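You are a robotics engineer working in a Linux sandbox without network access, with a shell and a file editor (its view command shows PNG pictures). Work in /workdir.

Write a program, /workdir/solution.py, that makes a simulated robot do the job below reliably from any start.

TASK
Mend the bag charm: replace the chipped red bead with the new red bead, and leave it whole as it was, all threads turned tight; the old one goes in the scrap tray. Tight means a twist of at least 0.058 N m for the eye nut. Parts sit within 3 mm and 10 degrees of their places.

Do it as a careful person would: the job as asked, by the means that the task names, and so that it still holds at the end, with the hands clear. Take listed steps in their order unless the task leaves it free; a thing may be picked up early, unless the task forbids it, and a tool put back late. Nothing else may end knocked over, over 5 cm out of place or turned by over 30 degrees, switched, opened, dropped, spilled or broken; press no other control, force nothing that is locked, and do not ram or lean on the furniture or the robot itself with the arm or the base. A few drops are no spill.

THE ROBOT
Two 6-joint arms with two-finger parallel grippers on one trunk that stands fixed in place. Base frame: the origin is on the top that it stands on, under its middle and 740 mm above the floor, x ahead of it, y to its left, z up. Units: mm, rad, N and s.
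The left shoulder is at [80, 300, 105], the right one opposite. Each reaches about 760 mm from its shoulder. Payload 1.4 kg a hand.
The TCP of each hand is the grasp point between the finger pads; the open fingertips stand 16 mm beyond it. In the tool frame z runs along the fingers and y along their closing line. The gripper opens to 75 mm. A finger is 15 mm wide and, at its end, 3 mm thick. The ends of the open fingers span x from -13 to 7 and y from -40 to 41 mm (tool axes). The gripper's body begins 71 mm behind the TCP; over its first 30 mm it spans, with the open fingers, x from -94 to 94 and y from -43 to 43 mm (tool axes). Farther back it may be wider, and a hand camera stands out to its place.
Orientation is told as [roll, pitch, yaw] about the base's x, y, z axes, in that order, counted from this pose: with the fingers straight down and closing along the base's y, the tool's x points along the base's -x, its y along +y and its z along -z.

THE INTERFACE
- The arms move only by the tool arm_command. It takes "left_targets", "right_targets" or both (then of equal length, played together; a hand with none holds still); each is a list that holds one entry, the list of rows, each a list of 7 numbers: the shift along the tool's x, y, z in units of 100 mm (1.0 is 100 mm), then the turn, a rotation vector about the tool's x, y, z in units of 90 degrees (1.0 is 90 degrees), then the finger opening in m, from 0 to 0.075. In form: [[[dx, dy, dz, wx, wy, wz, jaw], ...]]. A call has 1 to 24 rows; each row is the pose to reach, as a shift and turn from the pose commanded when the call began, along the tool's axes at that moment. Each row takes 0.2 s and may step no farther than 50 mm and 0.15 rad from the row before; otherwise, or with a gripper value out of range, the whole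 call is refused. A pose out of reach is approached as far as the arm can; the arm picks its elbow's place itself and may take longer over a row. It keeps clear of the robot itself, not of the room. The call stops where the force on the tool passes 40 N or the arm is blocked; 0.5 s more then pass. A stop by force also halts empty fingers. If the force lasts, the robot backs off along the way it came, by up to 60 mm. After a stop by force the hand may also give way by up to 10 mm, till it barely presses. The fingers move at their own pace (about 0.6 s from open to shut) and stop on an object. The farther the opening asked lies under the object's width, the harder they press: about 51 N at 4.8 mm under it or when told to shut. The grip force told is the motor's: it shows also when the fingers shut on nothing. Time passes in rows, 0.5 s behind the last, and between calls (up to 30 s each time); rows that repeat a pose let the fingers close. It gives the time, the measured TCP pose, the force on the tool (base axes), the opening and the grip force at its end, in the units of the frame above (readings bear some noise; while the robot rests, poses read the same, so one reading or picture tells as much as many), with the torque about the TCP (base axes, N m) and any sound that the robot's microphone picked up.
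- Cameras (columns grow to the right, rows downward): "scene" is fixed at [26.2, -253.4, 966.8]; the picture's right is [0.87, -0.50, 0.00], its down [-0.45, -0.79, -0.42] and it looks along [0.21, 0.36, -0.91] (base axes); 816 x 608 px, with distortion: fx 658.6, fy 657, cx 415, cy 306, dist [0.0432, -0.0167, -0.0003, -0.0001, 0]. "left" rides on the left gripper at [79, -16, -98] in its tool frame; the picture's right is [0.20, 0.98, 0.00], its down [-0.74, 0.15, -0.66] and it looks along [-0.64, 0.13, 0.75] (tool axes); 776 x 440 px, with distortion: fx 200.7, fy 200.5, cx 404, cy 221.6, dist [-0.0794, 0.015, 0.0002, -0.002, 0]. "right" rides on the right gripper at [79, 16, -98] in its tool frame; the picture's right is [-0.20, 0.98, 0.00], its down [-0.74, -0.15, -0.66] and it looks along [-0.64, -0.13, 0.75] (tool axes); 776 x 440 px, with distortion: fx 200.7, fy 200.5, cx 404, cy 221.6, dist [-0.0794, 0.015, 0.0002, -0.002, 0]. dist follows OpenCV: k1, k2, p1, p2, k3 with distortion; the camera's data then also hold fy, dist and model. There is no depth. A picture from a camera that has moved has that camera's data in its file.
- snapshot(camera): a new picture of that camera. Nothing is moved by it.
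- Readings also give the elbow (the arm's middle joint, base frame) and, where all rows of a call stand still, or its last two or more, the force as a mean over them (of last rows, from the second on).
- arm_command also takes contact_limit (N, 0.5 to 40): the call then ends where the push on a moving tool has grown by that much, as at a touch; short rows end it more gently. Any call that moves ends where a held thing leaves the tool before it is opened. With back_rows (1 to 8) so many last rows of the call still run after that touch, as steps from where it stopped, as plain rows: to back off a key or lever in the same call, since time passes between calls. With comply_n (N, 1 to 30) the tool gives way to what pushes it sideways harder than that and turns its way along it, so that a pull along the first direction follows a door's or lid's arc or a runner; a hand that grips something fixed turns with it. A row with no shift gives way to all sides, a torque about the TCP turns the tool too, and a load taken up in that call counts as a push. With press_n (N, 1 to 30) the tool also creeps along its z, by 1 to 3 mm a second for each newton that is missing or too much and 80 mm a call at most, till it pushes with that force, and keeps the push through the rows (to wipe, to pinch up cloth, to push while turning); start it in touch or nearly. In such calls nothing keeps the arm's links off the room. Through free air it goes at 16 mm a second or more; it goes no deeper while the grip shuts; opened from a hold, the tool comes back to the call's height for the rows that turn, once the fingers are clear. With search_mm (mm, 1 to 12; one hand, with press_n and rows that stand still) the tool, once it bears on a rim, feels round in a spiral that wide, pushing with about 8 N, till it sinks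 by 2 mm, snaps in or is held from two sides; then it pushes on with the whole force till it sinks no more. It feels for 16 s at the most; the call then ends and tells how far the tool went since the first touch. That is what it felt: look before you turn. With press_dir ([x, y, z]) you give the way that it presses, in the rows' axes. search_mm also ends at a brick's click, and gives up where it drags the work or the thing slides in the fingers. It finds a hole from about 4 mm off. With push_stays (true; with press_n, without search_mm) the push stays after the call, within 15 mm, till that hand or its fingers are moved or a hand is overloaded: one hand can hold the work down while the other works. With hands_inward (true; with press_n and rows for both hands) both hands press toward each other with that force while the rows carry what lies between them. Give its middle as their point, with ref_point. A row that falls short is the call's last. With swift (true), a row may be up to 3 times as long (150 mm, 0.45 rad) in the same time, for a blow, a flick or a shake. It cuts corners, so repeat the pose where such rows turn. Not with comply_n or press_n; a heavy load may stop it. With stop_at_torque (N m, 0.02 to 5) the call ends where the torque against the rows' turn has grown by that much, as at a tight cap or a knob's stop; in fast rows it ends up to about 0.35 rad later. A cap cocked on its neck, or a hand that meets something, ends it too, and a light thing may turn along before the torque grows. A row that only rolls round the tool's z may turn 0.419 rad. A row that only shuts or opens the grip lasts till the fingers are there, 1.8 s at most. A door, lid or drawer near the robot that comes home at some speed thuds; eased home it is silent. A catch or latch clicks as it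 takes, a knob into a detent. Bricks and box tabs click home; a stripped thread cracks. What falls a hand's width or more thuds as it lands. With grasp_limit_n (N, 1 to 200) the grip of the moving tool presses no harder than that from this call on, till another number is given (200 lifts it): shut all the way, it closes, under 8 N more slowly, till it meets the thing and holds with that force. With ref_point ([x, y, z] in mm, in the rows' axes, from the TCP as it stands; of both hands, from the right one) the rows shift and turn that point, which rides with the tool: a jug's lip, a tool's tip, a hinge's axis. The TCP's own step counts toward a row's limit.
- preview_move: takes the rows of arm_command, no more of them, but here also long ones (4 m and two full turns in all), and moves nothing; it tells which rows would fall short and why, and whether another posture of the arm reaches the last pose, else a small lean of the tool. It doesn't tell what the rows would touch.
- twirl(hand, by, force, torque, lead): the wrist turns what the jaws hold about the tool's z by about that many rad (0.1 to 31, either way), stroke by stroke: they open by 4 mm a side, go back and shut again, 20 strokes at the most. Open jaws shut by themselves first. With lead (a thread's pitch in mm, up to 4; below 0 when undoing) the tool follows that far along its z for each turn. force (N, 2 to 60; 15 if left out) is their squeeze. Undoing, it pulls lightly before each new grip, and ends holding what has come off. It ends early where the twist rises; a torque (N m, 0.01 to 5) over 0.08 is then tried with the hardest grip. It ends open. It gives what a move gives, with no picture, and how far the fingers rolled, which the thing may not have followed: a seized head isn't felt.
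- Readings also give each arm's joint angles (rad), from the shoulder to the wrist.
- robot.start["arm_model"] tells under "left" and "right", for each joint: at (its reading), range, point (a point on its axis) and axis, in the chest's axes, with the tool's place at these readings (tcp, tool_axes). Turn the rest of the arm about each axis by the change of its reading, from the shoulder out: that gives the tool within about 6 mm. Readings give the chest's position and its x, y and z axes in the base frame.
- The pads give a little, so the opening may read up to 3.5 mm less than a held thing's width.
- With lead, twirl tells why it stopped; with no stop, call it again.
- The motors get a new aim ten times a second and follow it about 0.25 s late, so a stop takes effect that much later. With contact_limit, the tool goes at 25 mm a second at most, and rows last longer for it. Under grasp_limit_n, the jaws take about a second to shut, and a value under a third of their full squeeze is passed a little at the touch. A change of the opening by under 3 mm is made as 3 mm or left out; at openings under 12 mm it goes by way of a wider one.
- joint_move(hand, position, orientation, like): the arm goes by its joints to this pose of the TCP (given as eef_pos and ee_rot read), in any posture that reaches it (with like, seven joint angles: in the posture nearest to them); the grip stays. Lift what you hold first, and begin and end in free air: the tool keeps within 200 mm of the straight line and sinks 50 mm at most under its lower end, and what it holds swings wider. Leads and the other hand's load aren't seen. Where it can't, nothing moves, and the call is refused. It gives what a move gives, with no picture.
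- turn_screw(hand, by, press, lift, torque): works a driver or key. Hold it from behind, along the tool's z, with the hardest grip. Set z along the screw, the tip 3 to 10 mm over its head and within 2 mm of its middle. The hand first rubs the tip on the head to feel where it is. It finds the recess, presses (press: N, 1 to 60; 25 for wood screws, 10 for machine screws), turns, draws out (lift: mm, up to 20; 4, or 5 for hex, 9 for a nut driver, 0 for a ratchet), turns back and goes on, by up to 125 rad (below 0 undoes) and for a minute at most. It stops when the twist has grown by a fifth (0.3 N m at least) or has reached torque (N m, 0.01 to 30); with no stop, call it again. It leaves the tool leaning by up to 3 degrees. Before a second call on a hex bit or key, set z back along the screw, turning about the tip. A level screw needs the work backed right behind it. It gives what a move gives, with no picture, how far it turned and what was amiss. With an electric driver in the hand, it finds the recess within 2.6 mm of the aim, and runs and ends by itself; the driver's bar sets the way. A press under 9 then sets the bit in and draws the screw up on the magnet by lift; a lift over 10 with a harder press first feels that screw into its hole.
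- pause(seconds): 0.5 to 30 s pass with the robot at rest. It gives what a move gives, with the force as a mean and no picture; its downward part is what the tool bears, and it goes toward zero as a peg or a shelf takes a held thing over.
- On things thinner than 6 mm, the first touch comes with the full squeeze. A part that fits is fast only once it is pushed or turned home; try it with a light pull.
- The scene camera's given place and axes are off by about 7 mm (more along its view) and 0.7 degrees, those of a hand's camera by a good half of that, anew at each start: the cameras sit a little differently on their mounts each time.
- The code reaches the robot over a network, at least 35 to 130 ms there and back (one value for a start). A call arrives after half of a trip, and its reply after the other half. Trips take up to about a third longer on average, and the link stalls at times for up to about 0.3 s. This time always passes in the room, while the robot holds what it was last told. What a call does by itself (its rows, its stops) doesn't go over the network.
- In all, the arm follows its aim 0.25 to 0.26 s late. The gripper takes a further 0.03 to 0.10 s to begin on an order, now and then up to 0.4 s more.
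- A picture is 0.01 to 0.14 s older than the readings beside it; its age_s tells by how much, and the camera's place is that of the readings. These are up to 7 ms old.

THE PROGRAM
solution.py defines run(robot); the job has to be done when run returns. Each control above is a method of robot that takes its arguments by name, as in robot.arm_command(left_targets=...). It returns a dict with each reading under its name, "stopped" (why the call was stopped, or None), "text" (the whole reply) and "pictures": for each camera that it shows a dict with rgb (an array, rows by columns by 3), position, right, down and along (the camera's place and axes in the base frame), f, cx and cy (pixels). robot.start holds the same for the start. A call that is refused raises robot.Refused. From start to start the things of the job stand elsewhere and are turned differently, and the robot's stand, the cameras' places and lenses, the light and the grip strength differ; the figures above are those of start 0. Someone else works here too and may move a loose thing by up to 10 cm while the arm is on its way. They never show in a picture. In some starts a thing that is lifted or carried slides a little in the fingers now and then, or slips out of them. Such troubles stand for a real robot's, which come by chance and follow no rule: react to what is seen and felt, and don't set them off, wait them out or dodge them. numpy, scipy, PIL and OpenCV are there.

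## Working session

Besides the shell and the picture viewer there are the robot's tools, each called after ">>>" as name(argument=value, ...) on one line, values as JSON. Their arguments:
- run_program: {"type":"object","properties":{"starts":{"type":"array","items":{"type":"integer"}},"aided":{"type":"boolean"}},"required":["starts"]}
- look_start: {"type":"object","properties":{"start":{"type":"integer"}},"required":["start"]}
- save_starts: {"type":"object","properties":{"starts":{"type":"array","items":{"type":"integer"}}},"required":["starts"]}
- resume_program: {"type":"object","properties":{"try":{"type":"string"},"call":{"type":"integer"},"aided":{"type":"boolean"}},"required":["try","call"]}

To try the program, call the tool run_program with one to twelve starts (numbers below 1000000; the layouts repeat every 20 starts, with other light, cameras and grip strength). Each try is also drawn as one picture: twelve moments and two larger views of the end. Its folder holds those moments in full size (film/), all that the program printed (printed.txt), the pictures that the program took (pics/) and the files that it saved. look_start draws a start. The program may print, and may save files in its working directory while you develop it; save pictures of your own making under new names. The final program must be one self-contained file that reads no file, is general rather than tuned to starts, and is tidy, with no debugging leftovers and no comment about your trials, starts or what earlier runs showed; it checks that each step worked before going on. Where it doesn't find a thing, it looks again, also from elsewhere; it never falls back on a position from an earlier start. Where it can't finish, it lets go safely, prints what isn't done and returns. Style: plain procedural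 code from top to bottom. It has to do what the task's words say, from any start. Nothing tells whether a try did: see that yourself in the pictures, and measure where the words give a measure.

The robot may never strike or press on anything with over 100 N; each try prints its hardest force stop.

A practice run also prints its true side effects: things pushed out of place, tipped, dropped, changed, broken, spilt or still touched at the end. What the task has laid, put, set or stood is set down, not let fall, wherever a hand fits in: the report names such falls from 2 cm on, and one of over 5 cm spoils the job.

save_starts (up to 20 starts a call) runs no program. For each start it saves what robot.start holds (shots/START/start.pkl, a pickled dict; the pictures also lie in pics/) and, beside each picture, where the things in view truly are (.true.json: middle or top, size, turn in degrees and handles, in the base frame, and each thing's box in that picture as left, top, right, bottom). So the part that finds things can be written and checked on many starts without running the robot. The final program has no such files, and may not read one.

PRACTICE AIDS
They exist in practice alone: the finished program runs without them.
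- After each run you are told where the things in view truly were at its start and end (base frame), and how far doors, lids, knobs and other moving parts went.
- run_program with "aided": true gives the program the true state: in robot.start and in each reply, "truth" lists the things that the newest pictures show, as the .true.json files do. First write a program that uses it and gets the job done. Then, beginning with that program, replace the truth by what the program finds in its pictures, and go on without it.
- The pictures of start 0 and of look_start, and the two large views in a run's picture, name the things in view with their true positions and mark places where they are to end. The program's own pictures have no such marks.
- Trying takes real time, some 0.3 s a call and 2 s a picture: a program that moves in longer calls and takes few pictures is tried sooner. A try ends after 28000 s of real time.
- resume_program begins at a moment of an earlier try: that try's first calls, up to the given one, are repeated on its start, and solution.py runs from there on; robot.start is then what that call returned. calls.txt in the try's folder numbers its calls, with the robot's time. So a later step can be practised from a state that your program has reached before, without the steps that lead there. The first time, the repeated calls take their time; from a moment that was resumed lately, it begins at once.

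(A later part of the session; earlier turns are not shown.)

View /tmp/a.png

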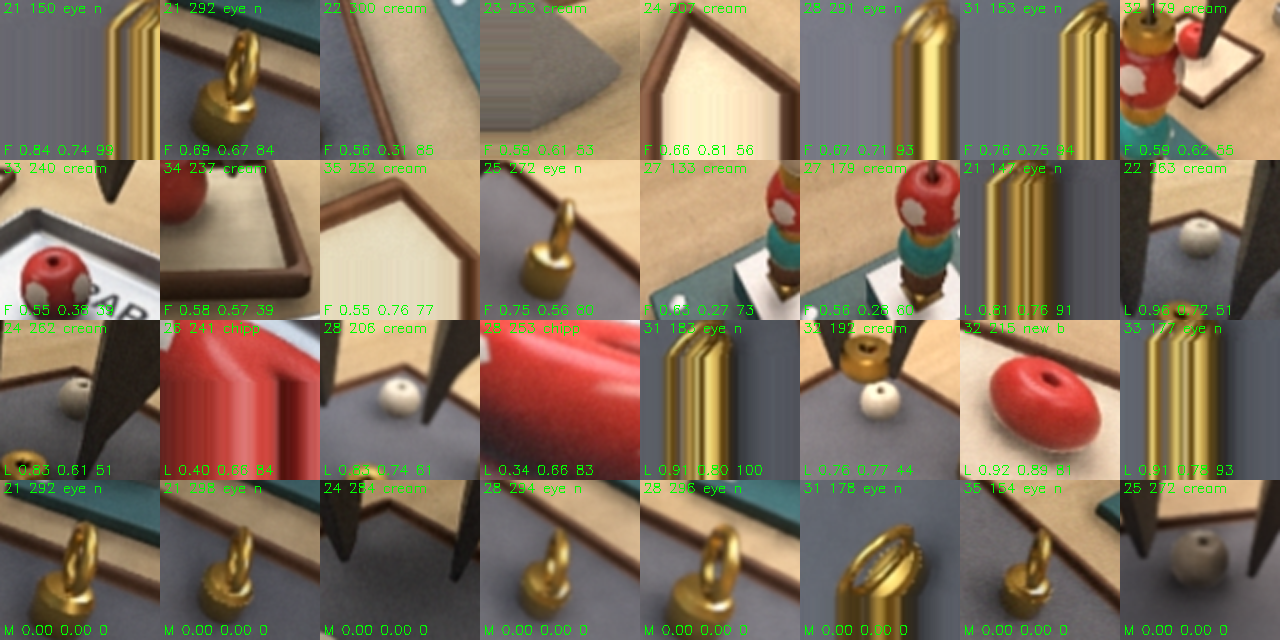

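```bash
cd /workdir; ls dev; wc -l dev/c1.py dev/c2.py dev/devtools.py; cat dev/build.sh; cat dev/c1.py
```

```text
build.sh
c1.py
c1_022.py
c1_old.py
c2.py
c2_022.py
cal.pkl
devtools.py
e1.py
e10.py
e11.py
e2.py
e3.py
e3b.py
e4.py
e5.py
e6.py
e6h.py
e7.py
e8.py
e9.py
ev1.py
ev1r.py
kin.py
kin_part.py
layouts.pkl
lg.py
lib0.py
mont.py
s1.py
t1.py
t10.py
t11.py
t2.py
t3.py
t3b.py
t4.py
t5.py
t6.py
t7.py
t8.py
t9.py
trk.py
v1.py
v2.py
v3.py
v4.py
v5.py
v6.py
v7.py
v8.py
v9.py
vis0.py
x_drop.py
x_prev.py
  622 dev/c1.py
  910 dev/c2.py
   69 dev/devtools.py
 1601 total
#!/bin/bash
cd /workdir/dev
cat c1.py devtools.py c2.py $1 > ../solution.py
python3 -c "
import ast;ast.parse(open('/workdir/solution.py').read())"
python3 -m pyflakes ../solution.py 2>/dev/null | head
import cv2
import numpy as np
from scipy.spatial.transform import Rotation

HANDS = ("left", "right")
JOINTS = [0, 1, 3, 4, 5, 6]
FINGERS_DOWN = np.diag([-1.0, 1.0, -1.0])
UP = np.array([0.0, 0.0, 1.0])
DEG = np.pi / 180

# Spread of the arm's errors: joint zeros, base tilt, base shift, then the play of the moment.
PLAY = np.r_[[0.9] * 3, [0.25 * DEG] * 3]
ERROR_SPREAD = np.r_[1 * DEG, 1.5 * DEG, 1.5 * DEG, [3 * DEG] * 3, 1 * DEG, 1 * DEG, 3 * DEG, 25, 25, 8, PLAY]

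job = {}
arms = {}


# ---------------------------------------------------------------- shapes

def turn(vector):
    return cv2.Rodrigues(np.asarray(vector, float))[0]


def turn_of(matrix):
    return Rotation.from_matrix(matrix).as_rotvec()


def wrap(angle, period=2 * np.pi):
    return (angle + period / 2) % period - period / 2


def unit(vector):
    return vector / (np.linalg.norm(vector, axis=-1, keepdims=True) + 1e-12)


def level(vector):
    return vector * [1, 1, 0]


def apart(a, b):
    """Distance as seen from above."""
    return np.linalg.norm(level(a - b), axis=-1)


def heading(yaw):
    return np.array([np.cos(yaw), np.sin(yaw), 0.0])


def yaw_of(vector):
    return np.arctan2(vector[1], vector[0])


def attitude(yaw, tilt):
    """Tool axes with the fingers leaning from straight down toward the heading yaw."""
    return turn(UP * yaw) @ turn([0, -tilt, 0]) @ FINGERS_DOWN


def lathe(profile, sides=32):
    a = np.arange(sides) * 2 * np.pi / sides
    return np.concatenate([np.c_[r * np.cos(a), r * np.sin(a), np.full(sides, z)] for r, z in profile])


def bead_shape(width, height):
    a = np.linspace(-1, 1, 11) * np.arcsin(height / width)
    return lathe(zip(width / 2 * np.cos(a), width / 2 * np.sin(a)))


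def box_shape(length, width, *heights):
    return np.array([[x * length / 2, y * width / 2, z] for x in (-1, 1) for y in (-1, 1) for z in heights])


def finger_shapes(opening, colour=None):
    """Each fingertip and, never matched but hiding what lies behind, the rest of that finger."""
    tip = [(7, 0, 14.7), (7, 2.1, 14.7), (5.7, 0, 16), (5.7, 1.7, 16), (-4.1, 0, 16), (-4.1, 1.7, 16),
           (8.3, 0.2, 4), (8.3, 3.5, 4), (-17, 0.2, 4), (-17, 3, 4)]
    rest = [(8.5, -0.5, 5), (8.5, 5, 5), (-17, -0.5, 5), (-17, 5, 5),
            (22, -0.5, -60), (22, 25, -60), (-55, -0.5, -40), (-55, 12, -40)]
    return [(np.array([[x, side * (opening / 2 + y), z] for x, y, z in points]), shade)
            for points, shade in ((tip, colour), (rest, None)) for side in (-1, 1)]


HOLDER = ([(box_shape(79.7, 120, 0.5, 7.1), "teal")]
          + [(lathe([(3.5, 7.1), (3.5, 7.5)], 16) + [x, y, 0], "steel") for x in (-28, 28) for y in (-48, 48)]
          + [(box_shape(39.5, 39.5, 7.1, 32.4), None), (box_shape(39, 39, 32.9), "steel")])
KEPT_BEADS = [(bead_shape(21, 17) + 49.3 * UP, "brown"), (bead_shape(23.8, 19.9) + 68.1 * UP, "teal"),
              (bead_shape(17.7, 9) + 83.1 * UP, "brass")]
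RING = lathe([(8.35 + 1.5 * np.cos(a), 1.5 * np.sin(a)) for a in np.linspace(-1.57, 1.57, 5)])[:, [0, 2, 1]]
# Shapes are given about the point that the fingers take: a bead's middle, the middle of the nut's eye.
# That point lies foot above the part's underside, seat above the bench when on the bar, and at grip in the tool.
# A part that lies on its side is taken across its girth, waist below that point.
RED_BEAD = dict(width=27, girth=27, waist=0, foot=11.3, seat=98.8, hand="right", tilt=28 * DEG,
                grip=np.array([1, 0, 11.5]), shapes=[(bead_shape(26.9, 22.6), "red")])
PARTS = {
    "chipped bead": RED_BEAD,
    "new bead": RED_BEAD,
    "spacer": dict(width=18, girth=18, waist=0, foot=4.5, seat=115.2, hand="left", tilt=20 * DEG,
                   grip=np.array([2.5, 0, 13]), shapes=[(bead_shape(17.7, 9), "brass")]),
    "cream bead": dict(width=21, girth=21, waist=0, foot=7.8, seat=127.4, hand="left", tilt=20 * DEG,
                       grip=np.array([1, 0, 12]), shapes=[(bead_shape(20.8, 15.4), "cream")]),
    "eye nut": dict(width=3, girth=15, waist=16.5, foot=21.9, seat=157.7, hand="left", tilt=28 * DEG,
                    grip=np.array([1, 0, 11.5]), shapes=[(lathe([(7.45, -21.9), (7.45, -11)]), "brass"), (RING, "brass")]),
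}
TIP = 144.0  # height of the bar's upper end
TIGHT = 0.10  # N m: the 0.058 asked for, with a margin for the wrist's rough sense of torque
LOW_TILT = 38 * DEG  # the most that a hand can lean with its fingertips on the bench
TRAYS = {"sorting tray": (140, 190, 4), "scrap tray": (90, 106, 9)}  # length, width and height of their grey
TRAY_FLOOR = 4.0
CELL = 3.0
BENCH = np.stack(np.meshgrid(np.arange(40, 520, CELL), np.arange(-480, 560, CELL), 0.0, indexing="ij"), -1)[:, :, 0]


# ---------------------------------------------------------------- pictures

def pixels(cam, points):
    """Picture places of points given in the camera's own axes."""
    x, y = points[..., 0] / points[..., 2], points[..., 1] / points[..., 2]
    k1, k2, p1, p2, k3 = cam["dist"]
    r2 = x * x + y * y
    gain = 1 + r2 * (k1 + r2 * (k2 + r2 * k3))
    return np.stack([cam["f"] * (x * gain + 2 * p1 * x * y + p2 * (r2 + 2 * x * x)) + cam["cx"],
                     cam["fy"] * (y * gain + p1 * (r2 + 2 * y * y) + 2 * p2 * x * y) + cam["cy"]], -1)


def sight_line(cam, pixel):
    lens = np.array([[cam["f"], 0, cam["cx"]], [0, cam["fy"], cam["cy"]], [0, 0, 1]])
    flat = cv2.undistortPoints(np.array([[pixel]], float), lens, np.array(cam["dist"], float))[0, 0]
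    return unit(np.r_[flat, 1])


def seen_from(cam, bodies):
    return [((points - cam["p"]) @ cam["R"], colour) for points, colour in bodies]


def placed(bodies, p, R):
    return [(points @ R.T + p, colour) for points, colour in bodies]


def sample(image, places):
    places = places.astype(np.float32)
    return cv2.remap(image, places[..., 0], places[..., 1], cv2.INTER_CUBIC, borderMode=cv2.BORDER_REPLICATE)


def balanced(rgb):
    """The picture with exposure and colour cast levelled on the wooden bench."""
    image = cv2.GaussianBlur(rgb.astype(np.float32), (0, 0), 0.6)
    r, g, b = image[:len(image) // 2:3, ::3].reshape(-1, 3).T
    wood = (g > 70) & (r < 250) & (r > 1.06 * g) & (r < 1.34 * g) & (b > 0.62 * g) & (b < 0.88 * g)
    if wood.sum() < 300:
        return image
    return image * np.float32([190 / np.median(r[wood]), 160 / np.median(g[wood]), 120 / np.median(b[wood])])


def ramp(value, zero, one):
    return np.clip((value - zero) / (one - zero), 0, 1)


def tints(rgb):
    """Brightness, and the shares of red over green and of green over blue."""
    total = rgb[..., 0] + rgb[..., 1] + rgb[..., 2] + 15
    return total, (rgb[..., 0] - rgb[..., 1]) / total, (rgb[..., 1] - rgb[..., 2]) / total


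def likeness(rgb, colour):
    r, g = rgb[..., 0], rgb[..., 1]
    total, warm, yellow = tints(rgb)
    if colour == "teal":
        return ramp(-warm, 0, 0.04)
    if colour == "red":
        return ramp(warm, 0.13, 0.22) * ramp(yellow, 0.12, 0.07) * ramp(r, 40, 70)
    if colour == "brass":
        return ramp(yellow, 0.11, 0.16) * ramp(warm, 0.26, 0.2)
    if colour == "cream":
        return ramp(warm + yellow, 0.135, 0.11) * ramp(warm + yellow, 0.025, 0.05) * ramp(total, 190, 250)
    if colour == "steel":
        return ramp(abs(warm + yellow), 0.09, 0.05) * ramp(total, 200, 300)
    if colour == "grey":
        return ramp(warm + yellow, 0.08, 0.04) * ramp(-warm, 0.06, 0.04) * ramp(total, 160, 220)
    if colour == "brown":
        return ramp(warm, 0.08, 0.12) * ramp(r, 150, 120)
    return ramp(np.maximum(r, g), 115, 85) * ramp(abs(warm), 0.12, 0.08)


def borders(inside, outside, colour):
    """How well (0 to 1) two colours pass for the two sides of an outline."""
    (total, warm, yellow), (other_total, _, other_yellow) = tints(inside), tints(outside)
    if colour == "hole":
        return ramp(other_total / total, 1.0, 1.4)
    if colour == "cream":
        shaded = ramp(warm + yellow, 0.24, 0.19) * ramp(warm + yellow, 0, 0.03) * ramp(total, 90, 130)
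        return shaded * (1 - 0.5 * likeness(outside, colour))
    if colour == "brass":
        glint = ramp(total, 480, 560) * ramp(total - other_total, 60, 140)
        return np.maximum(glint, ramp(yellow - other_yellow, 0.015, 0.06) * ramp(yellow, 0.05, 0.09) * ramp(warm, 0.26, 0.2))
    return likeness(inside, colour) * (1 - 0.8 * likeness(outside, colour))


def outlines(cam, bodies):
    """Points along the free outline of each convex body (camera's axes; later ones hide earlier ones)."""
    flats = [(points[:, :2] / np.maximum(points[:, 2:], 1) * cam["f"]).astype(np.float32) for points, _ in bodies]
    hulls = [cv2.convexHull(flat, returnPoints=False)[:, 0] for flat in flats]
    height, width = cam["image"].shape[:2]
    found = []
    for body, (points, colour) in enumerate(bodies):
        if colour is None or points[:, 2].min() < 20:
            continue
        a, b = hulls[body], np.roll(hulls[body], -1)
        sides = flats[body][b] - flats[body][a]
        run = np.r_[0, np.cumsum(np.linalg.norm(sides, axis=1) + 1e-6)]
        stations = np.arange(0.5, run[-1], max(1.0, run[-1] / 150))
        side = np.searchsorted(run, stations) - 1
        share = (stations - run[side]) / np.diff(run)[side]
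        a, b = a[side], b[side]
        flat = flats[body][a] + share[:, None] * sides[side]
        free = np.linalg.norm(flat, axis=1) < 2 * cam["f"]
        for other in range(body + 1, len(bodies)):
            corners = flats[other][hulls[other]]
            outward = unit((np.roll(corners, -1, 0) - corners)[:, ::-1] * [1, -1])
            free &= (flat @ outward.T - (corners * outward).sum(1)).max(1) > 1.5
        share = (share * points[a, 2] / (share * points[a, 2] + (1 - share) * points[b, 2]))[:, None]
        spots = points[a] + share * (points[b] - points[a])
        places = pixels(cam, spots)
        normals = unit(pixels(cam, spots + 0.01 * (points[b] - points[a])) - places)[:, ::-1] * [1, -1]
        free &= (places > 3).all(1) & (places < [width - 4, height - 4]).all(1)
        if free.any():
            found.append(dict(body=body, colour=colour, a=a[free], b=b[free], share=share[free],
                              places=places[free], normals=normals[free]))
    return found


def nearest_edges(cam, line, reach):
    """For each outline point: how far along its normal an edge of that colour lies, and how clear it is."""
    steps = np.arange(-reach - 2.5, reach + 2.51, 0.5)
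    across = line["places"][:, None] + steps[None, :, None] * line["normals"][:, None]
    along = 0.7 * (line["normals"][:, ::-1] * [1, -1])[:, None]
    colours = (sample(cam["image"], across + along) + sample(cam["image"], across - along)) / 2
    light = colours ** 2 / (1.6 * colours.mean((1, 2), keepdims=True) + 10)
    jump = np.linalg.norm(light[:, 6:-2] - light[:, 2:-6], axis=2)
    own = np.maximum(borders(colours[:, :-8], colours[:, 8:], line["colour"]),
                     borders(colours[:, 1:-7], colours[:, 7:-1], line["colour"]))
    before, here, after = jump[:, :-2], jump[:, 1:-1], jump[:, 2:]
    score = here / (here + 25) * own[:, 1:-1] * (here >= before) * (here > after)
    score = score * np.exp(-0.3 * (steps[5:-5] / reach) ** 2)
    best = np.arange(len(score)), score.argmax(1)
    bend = np.minimum(before[best] - 2 * here[best] + after[best], -1e-6)
    clear = score[best] > 0.15
    return (steps[5:-5][best[1]] + 0.25 * (before[best] - after[best]) / bend) * clear, score[best] * clear


def fit_outlines(scene, start, reaches):
    """Fit unknowns (each counted in its own spread) so that the outlines of scene(x) lie on picture edges.

    scene(x) lists (camera, bodies in its axes). Gives x, its covariance and, for each (view, body),
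    the numbers of outline points that matched and that were tried.
    """
    x = np.array(start, float)
    eye = np.eye(len(x))
    for reach in reaches:
        views = scene(x)
        lines = [dict(line, view=k) for k, view in enumerate(views) for line in outlines(*view)]
        if not lines:
            return x, eye, {}

        def along_normals(state):
            out = []
            for line in lines:
                cam, bodies = state[line["view"]]
                points = bodies[line["body"]][0]
                spots = points[line["a"]] + line["share"] * (points[line["b"]] - points[line["a"]])
                out.append((pixels(cam, spots) * line["normals"]).sum(1))
            return np.concatenate(out)

        edges = [nearest_edges(views[line["view"]][0], line, reach) for line in lines]
        gap, weight = (np.concatenate(column) for column in zip(*edges))
        now = along_normals(views)
        slope = np.stack([(along_normals(scene(x + 1e-4 * e)) - now) * 1e4 for e in eye], 1)
        step = np.zeros(len(x))
        for scale in np.geomspace(reach, max(0.35, reach / 5), 8):
            trust = 4 * weight / (1 + ((slope @ step - gap) / scale) ** 2) ** 2
            stiffness = slope.T @ (slope * trust[:, None]) + eye
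            step = np.linalg.solve(stiffness, slope.T @ (trust * gap) - x)
        x = x + step
    matched = np.split((weight > 0) & (abs(slope @ step - gap) < 0.8), np.cumsum([len(e[0]) for e in edges])[:-1])
    job["last_fit"] = (views, lines, edges, matched)  #DEV
    return x, np.linalg.inv(stiffness), {(l["view"], l["body"]): (m.sum(), len(m)) for l, m in zip(lines, matched)}


def matched_share(matches, view, bodies):
    counts = np.sum([(0, 1)] + [matches.get((view, body), (0, 0)) for body in bodies], 0)
    return counts[0] / counts[1]


def best_shift(cam, bodies, span):
    """The shift in pixels that lays the outlines best on edges of their colours, and its score for each point."""
    grid = np.arange(-span, span + 1.0, max(1, span // 20))
    shifts = np.stack(np.meshgrid(grid, grid), -1).reshape(-1, 1, 2)
    total = -0.01 * np.linalg.norm(shifts[:, 0], axis=1)
    lines = outlines(cam, bodies)
    for line in lines:
        places, normals = shifts + line["places"][::2], (1.5 + span / 40) * line["normals"][::2]
        inside, outside = sample(cam["image"], places - normals), sample(cam["image"], places + normals)
        jump = np.linalg.norm(inside - outside, axis=-1)
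        total += (jump / (jump + 40) * borders(inside, outside, line["colour"])).sum(1)
    return shifts[total.argmax(), 0], total.max() / (1 + sum(len(line["places"]) for line in lines) / 2)


# ---------------------------------------------------------------- arms

def read_pose(hand):
    reading = job["reading"]
    return (np.array(reading[hand + "_eef_pos"], float),
            Rotation.from_euler("xyz", reading[hand + "_ee_rot"]).as_matrix() @ FINGERS_DOWN)


def read_joints(hand):
    return np.array(job["reading"][hand + "_joint angles"])[JOINTS]


def opening(hand):
    return job["reading"][hand + "_gripper_width"]


def set_up_arm(hand):
    model, chest = job["reading"]["arm_model"][hand], np.array(job["reading"]["chest position"])
    picture = job["reading"]["pictures"][hand]
    p, R = read_pose(hand)
    lens_axes = Rotation.from_matrix(np.array([picture[k] for k in ("right", "down", "along")]).T).as_matrix()
    arms[hand] = dict(
        at=np.array(model["at"])[JOINTS], range=np.array(model["range"])[JOINTS],
        points=np.array(model["point"])[JOINTS] + chest, axes=unit(np.array(model["axis"])[JOINTS]),
        tcp=p, tool=R, lens=R.T @ (picture["position"] - p), lens_axes=R.T @ lens_axes,
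        error=np.zeros(18), doubt=np.diag(ERROR_SPREAD ** 2), jaw=75.0, held=None)


def links(hand, q):
    """Joint places and axes, and the tool's pose, at these joint angles."""
    arm = arms[hand]
    R, shift, points, axes = np.eye(3), np.zeros(3), [], []
    for point, axis, angle in zip(arm["points"], arm["axes"], q - arm["at"]):
        points.append(R @ point + shift)
        axes.append(R @ axis)
        R = R @ turn(axis * angle)
        shift = points[-1] - R @ point
    return np.array(points), np.array(axes), R @ arm["tcp"] + shift, R @ arm["tool"]


def posture(hand, p, R, q=None):
    """Joint angles for a read pose, and the room left to the nearest joint limit (below 0: out of reach)."""
    arm = arms[hand]
    if q is None:
        q = np.array([0, 0, 1.7, 1.1, 1.57, 0])
        q[0] = arm["axes"][0, 2] * bearing(hand, p)
    for _ in range(25):
        points, axes, tcp, tool = links(hand, q)
        miss = np.r_[p - tcp, 200 * cv2.Rodrigues(R @ tool.T)[0][:, 0]]
        if np.linalg.norm(miss) < 0.05:
            stretch = q[2] - 15 * DEG
            return q, min(stretch, (q - arm["range"][:, 0]).min(), (arm["range"][:, 1] - q).min())
        slope = np.c_[np.cross(axes, tcp - points), 200 * axes].T
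        step = np.linalg.solve(slope.T @ slope + 25 * np.eye(6), slope.T @ miss)
        q = q + step * min(1, 0.5 / abs(step).max())
    return q, -1.0


def bearing(hand, p):
    return yaw_of(p - arms[hand]["points"][0])


def error_map(hand, q):
    """How the arm's errors shift and turn the tool at these joint angles."""
    points, axes, tcp, _ = links(hand, q)
    points, axes = np.r_[points, [[250, 0, 100]] * 3], np.r_[axes, np.eye(3)]
    return np.c_[np.c_[np.cross(axes, tcp - points), axes].T, np.eye(6)[:, :3], np.eye(6)]


def pose(hand):
    """Where the tool truly is, as far as is known."""
    p, R = read_pose(hand)
    error = error_map(hand, read_joints(hand)) @ arms[hand]["error"]
    return p + error[:3], turn(error[3:]) @ R


def as_read(hand, p, R, q=None):
    """What the readings have to be for a true pose, with the joint angles and their room."""
    read_p, read_R = p, R
    for _ in range(3):
        q, room = posture(hand, read_p, read_R, q)
        error = error_map(hand, q) @ arms[hand]["error"]
        read_p, read_R = p - error[:3], turn(-error[3:]) @ R
    return read_p, read_R, q, room


def take_reading(reply):
    """Keep the new readings; the further an arm went, the less its last look says about its play."""
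    before = {hand: read_pose(hand) for hand in HANDS}
    job["reading"] = reply
    for hand in HANDS:
        p, R = read_pose(hand)
        way = np.linalg.norm(p - before[hand][0]) + 150 * np.linalg.norm(turn_of(R @ before[hand][1].T))
        keep = np.r_[np.ones(12), [np.exp(-way / 40)] * 6]
        arm = arms[hand]
        arm["error"] = arm["error"] * keep
        arm["doubt"] = arm["doubt"] * np.outer(keep, keep) + np.diag((1 - keep ** 2) * ERROR_SPREAD ** 2)


def check_grip(hand):
    """Fingers that have closed much further have lost their part."""
    held = arms[hand]["held"]
    if held and opening(hand) < 0.5 * held["width"]:
        arms[hand]["held"] = None
        raise RuntimeError(f"the {held['name']} slipped out of the fingers")
    if held:
        job["last seen"][held["name"]] = held_point(hand)


def held_point(hand):
    p, R = pose(hand)
    return p + R @ arms[hand]["held"]["p"]


def send(hand, goals, jaw=None, pace=35.0, rest=0, **options):
    """Run the tool through read poses at pace mm a row; gives why the robot stopped, or None."""
    arm = arms[hand]
    if jaw is not None:
        arm["jaw"] = float(jaw)
    way = [read_pose(hand)]
    for p, R in goals:
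        p0, R0 = way[-1]
        spin = turn_of(R @ R0.T)
        count = max(1, int(np.ceil(max(np.linalg.norm(p - p0), 280 * np.linalg.norm(spin)) / pace)))
        way += [(p0 + (p - p0) * k / count, turn(spin * k / count) @ R0) for k in range(1, count + 1)]
    way += [way[-1]] * rest
    for first in range(0, len(way) - 1, 24):
        p0, R0 = way[first]
        rows = [[*(R0.T @ (p - p0) / 100), *(turn_of(R0.T @ R) / (np.pi / 2)), arm["jaw"] / 1000]
                for p, R in way[first + 1:first + 25]]
        reply = job["robot"].arm_command(**{hand + "_targets": [np.array(rows).tolist()]}, **options)
        take_reading(reply)
        dev_call(hand, reply)  #DEV
        check_grip(hand)
        if reply["stopped"] or "out of reach" in reply["text"]:
            return reply["stopped"] or "out of reach"
    return None


def in_reach(hand, goals):
    """Whether the robot says that it can run through these true poses."""
    p0, R0 = read_pose(hand)
    reads = [as_read(hand, p, R)[:2] for p, R in goals]
    rows = [[*(R0.T @ (p - p0) / 100), *(turn_of(R0.T @ R) / (np.pi / 2)), arms[hand]["jaw"] / 1000] for p, R in reads]
    return "fall short" not in job["robot"].preview_move(**{hand + "_targets": [np.array(rows).tolist()]})["text"]


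def move(hand, goals, **options):
    """Run the tool through true poses."""
    q, reads = read_joints(hand), []
    for p, R in goals:
        read_p, read_R, q, _ = as_read(hand, p, R, q)
        reads.append((read_p, read_R))
    return send(hand, reads, **options)


def set_jaw(hand, width, **options):
    return send(hand, [read_pose(hand)], jaw=width, **options)


def settle(hand, p, R, within=0.6, tries=6):
    """Work off the joints' friction until the tool stands at a true pose."""
    for _ in range(tries):
        now_p, now_R = pose(hand)
        if np.linalg.norm(now_p - p) < within and np.linalg.norm(turn_of(R @ now_R.T)) < 0.8 * DEG:
            return True
        move(hand, [(p, R)], pace=15)
    return False


# ---------------------------------------------------------------- looking

def picture(hand):
    cam = dict(job["robot"].snapshot(camera=hand)["pictures"][hand])
    dev_picture(hand, cam)  #DEV
    cam["image"] = balanced(cam["rgb"])
    return mounted(cam, hand, *pose(hand))


def mounted(cam, hand, p, R):
    return dict(cam, p=p + R @ arms[hand]["lens"], R=R @ arms[hand]["lens_axes"])


def own_fingers(hand, colour=None):
    """The hand's fingers in the axes of its own camera."""
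    arm = arms[hand]
    return seen_from(dict(p=arm["lens"], R=arm["lens_axes"]), finger_shapes(opening(hand), colour))


def fit_lens_to_fingers(hand, cam):
    """Find from the two fingertips how the camera sits on its mount."""
    fingers = own_fingers(hand, "dark")
    rows, gaps = [], []
    for tip, rest in ((fingers[0], fingers[2]), (fingers[1], fingers[3])):
        shift, _ = best_shift(cam, [tip, rest], 18)
        point = tip[0][0]
        rows.append(np.stack([pixels(cam, point + e) - pixels(cam, point) for e in np.eye(3)], 1))
        gaps.append(shift)
    start = np.linalg.lstsq(np.vstack(rows), np.concatenate(gaps), rcond=None)[0]

    def scene(x):
        return [(cam, placed(fingers, 4 * x[:3], turn(UP * x[3] * 0.3 * DEG)))]

    x, _, matches = fit_outlines(scene, np.r_[start / 4, 0], [3, 2, 1.5, 1.5])
    dev_fit("fingers", 4 * x[:3], matches)  #DEV
    if min(matched_share(matches, 0, [0]), matched_share(matches, 0, [1])) < 0.6 or abs(x[:3]).max() > 3.5:
        return False
    arm = arms[hand]
    arm["lens_axes"] = arm["lens_axes"] @ turn(-UP * x[3] * 0.3 * DEG)
    arm["lens"] = arm["lens"] - arm["lens_axes"] @ (4 * x[:3])
    return True


def uncovered(cam, bodies):
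    """Mask of the picture's pixels that these bodies leave free."""
    mask = np.ones(cam["image"].shape[:2], np.float32)
    for points, _ in seen_from(cam, bodies):
        points = points[points[:, 2] > 0.4 * np.linalg.norm(points, axis=1)]
        if len(points) > 2:
            cv2.fillConvexPoly(mask, cv2.convexHull(np.int32(pixels(cam, points))), 0)
    return mask


def bench_map(cam, colour, height, hidden):
    """The bench from above, cell by cell: 0.5 where it has that colour, -0.5 where not, 0 where unseen."""
    points = (BENCH + height * UP - cam["p"]) @ cam["R"]
    ahead = points[..., 2] > 0.42 * np.linalg.norm(points, axis=-1)
    places = np.float32(pixels(cam, np.where(ahead[..., None], points, UP)))
    seen = ahead * cv2.remap(uncovered(cam, hidden), places[..., 0], places[..., 1], cv2.INTER_NEAREST)
    return np.float32((likeness(sample(cam["image"], places), colour) - 0.5) * seen)


def best_rectangle(like, length, width):
    """Middle and yaw of the rectangle that a bench map fills best, with a clear rim, and whether that convinces."""
    reach = int(np.hypot(length, width) / 2 / CELL) + 8
    x, y = np.mgrid[-reach:reach + 1, -reach:reach + 1] * CELL
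    best = -np.inf
    for yaw in np.arange(-90, 90, 4) * DEG:
        beyond = np.maximum(abs(x * np.cos(yaw) + y * np.sin(yaw)) - length / 2,
                            abs(y * np.cos(yaw) - x * np.sin(yaw)) - width / 2)
        inner, rim = beyond <= 0, (beyond > 0) & (beyond <= 15)
        pattern = np.float32(inner / inner.sum() - rim / rim.sum())
        score = cv2.filter2D(like, -1, pattern, borderType=cv2.BORDER_CONSTANT)
        if score.max() > best:
            best, cell, turned, weights = score.max(), np.unravel_index(score.argmax(), score.shape), yaw, abs(pattern)
    seen = cv2.filter2D(np.float32(like != 0) / 2, -1, weights, borderType=cv2.BORDER_CONSTANT)[cell]
    say("RECT", length, round(best, 2), round(seen, 2))  #DEV
    return BENCH[cell], turned, best > max(0.35, 0.7 * seen)


def on_bar(height):
    return job["holder"] + height * UP


def threaded_bodies(but=None):
    """The parts that sit on the bar with no hand on them."""
    skipped = [but] + [arm["held"]["name"] for arm in arms.values() if arm["held"]]
    parts = [PARTS[name] for name in job["threaded"] if name not in skipped]
    return [body for part in parts for body in placed(part["shapes"], on_bar(part["seat"]), np.eye(3))]


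def blank(bodies):
    """The same bodies, only to hide what lies behind them."""
    return [(points, None) for points, _ in bodies]


def hand_bodies(hand):
    """What the hand hides: the part in it and its fingers."""
    held = arms[hand]["held"]
    bodies = blank(placed(PARTS[held["name"]]["shapes"], held["p"], held["R"])) if held else []
    return placed(bodies + finger_shapes(opening(hand)), *pose(hand))


def look(hand, steady=True):
    """Take a picture and, where it shows the holder, learn the arm's errors from it.

    The beads that stay on the bar help with that, unless the hand may have moved the bar (not steady).
    """
    arm = arms[hand]
    cam = dict(picture(hand), fixed=False)
    p, R = read_pose(hand)
    effect = error_map(hand, read_joints(hand))
    doubt = arm["doubt"] + np.diag(np.r_[np.zeros(12), (0.4 * PLAY) ** 2])
    spread = np.linalg.cholesky(effect @ doubt @ effect.T)
    known = effect @ arm["error"]
    marks = placed(HOLDER + (KEPT_BEADS if steady else blank(KEPT_BEADS)), job["holder"], turn(UP * job["holder yaw"]))
    marks += blank(threaded_bodies())
    hidden = seen_from(cam, hand_bodies(hand))

    def camera(x):
        error = known + spread @ x
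        return mounted(cam, hand, p + error[:3], turn(error[3:]) @ R)

    def scene(x):
        return [(cam, seen_from(camera(x), marks) + hidden)]

    def plate_place(x):
        return pixels(cam, scene(x)[0][1][0][0].mean(0))

    x = np.zeros(6)
    if scene(x)[0][1][0][0][:, 2].min() < 20:
        return cam
    slope = np.stack([plate_place(0.01 * e) - plate_place(x) for e in np.eye(6)], 1) / 0.01
    span = int(np.clip(3 * np.linalg.norm(slope), 5, 60))
    if span > 8:
        bodies = [(points, colour if colour == "teal" else None) for points, colour in scene(x)[0][1]]
        x += np.linalg.pinv(slope) @ best_shift(cam, bodies, span)[0]
    x, cover, matches = fit_outlines(scene, x, [8, 5, 3, 2, 1.5, 1.5] if span > 8 else [4, 2.5, 1.5, 1.5])
    dev_fit("look " + hand, x, matches)  #DEV
    details = matched_share(matches, 0, range(1, len(HOLDER) + len(KEPT_BEADS)))
    if matches.get((0, 0), (0, 0))[0] < 40 or matched_share(matches, 0, [0]) < 0.6 or details < 0.35:
        return cam
    gain = doubt @ effect.T @ np.linalg.inv(spread).T
    arm["error"] = arm["error"] + gain @ x
    arm["doubt"] = doubt - gain @ (np.eye(6) - cover) @ gain.T
    return dict(camera(x), fixed=True)
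```

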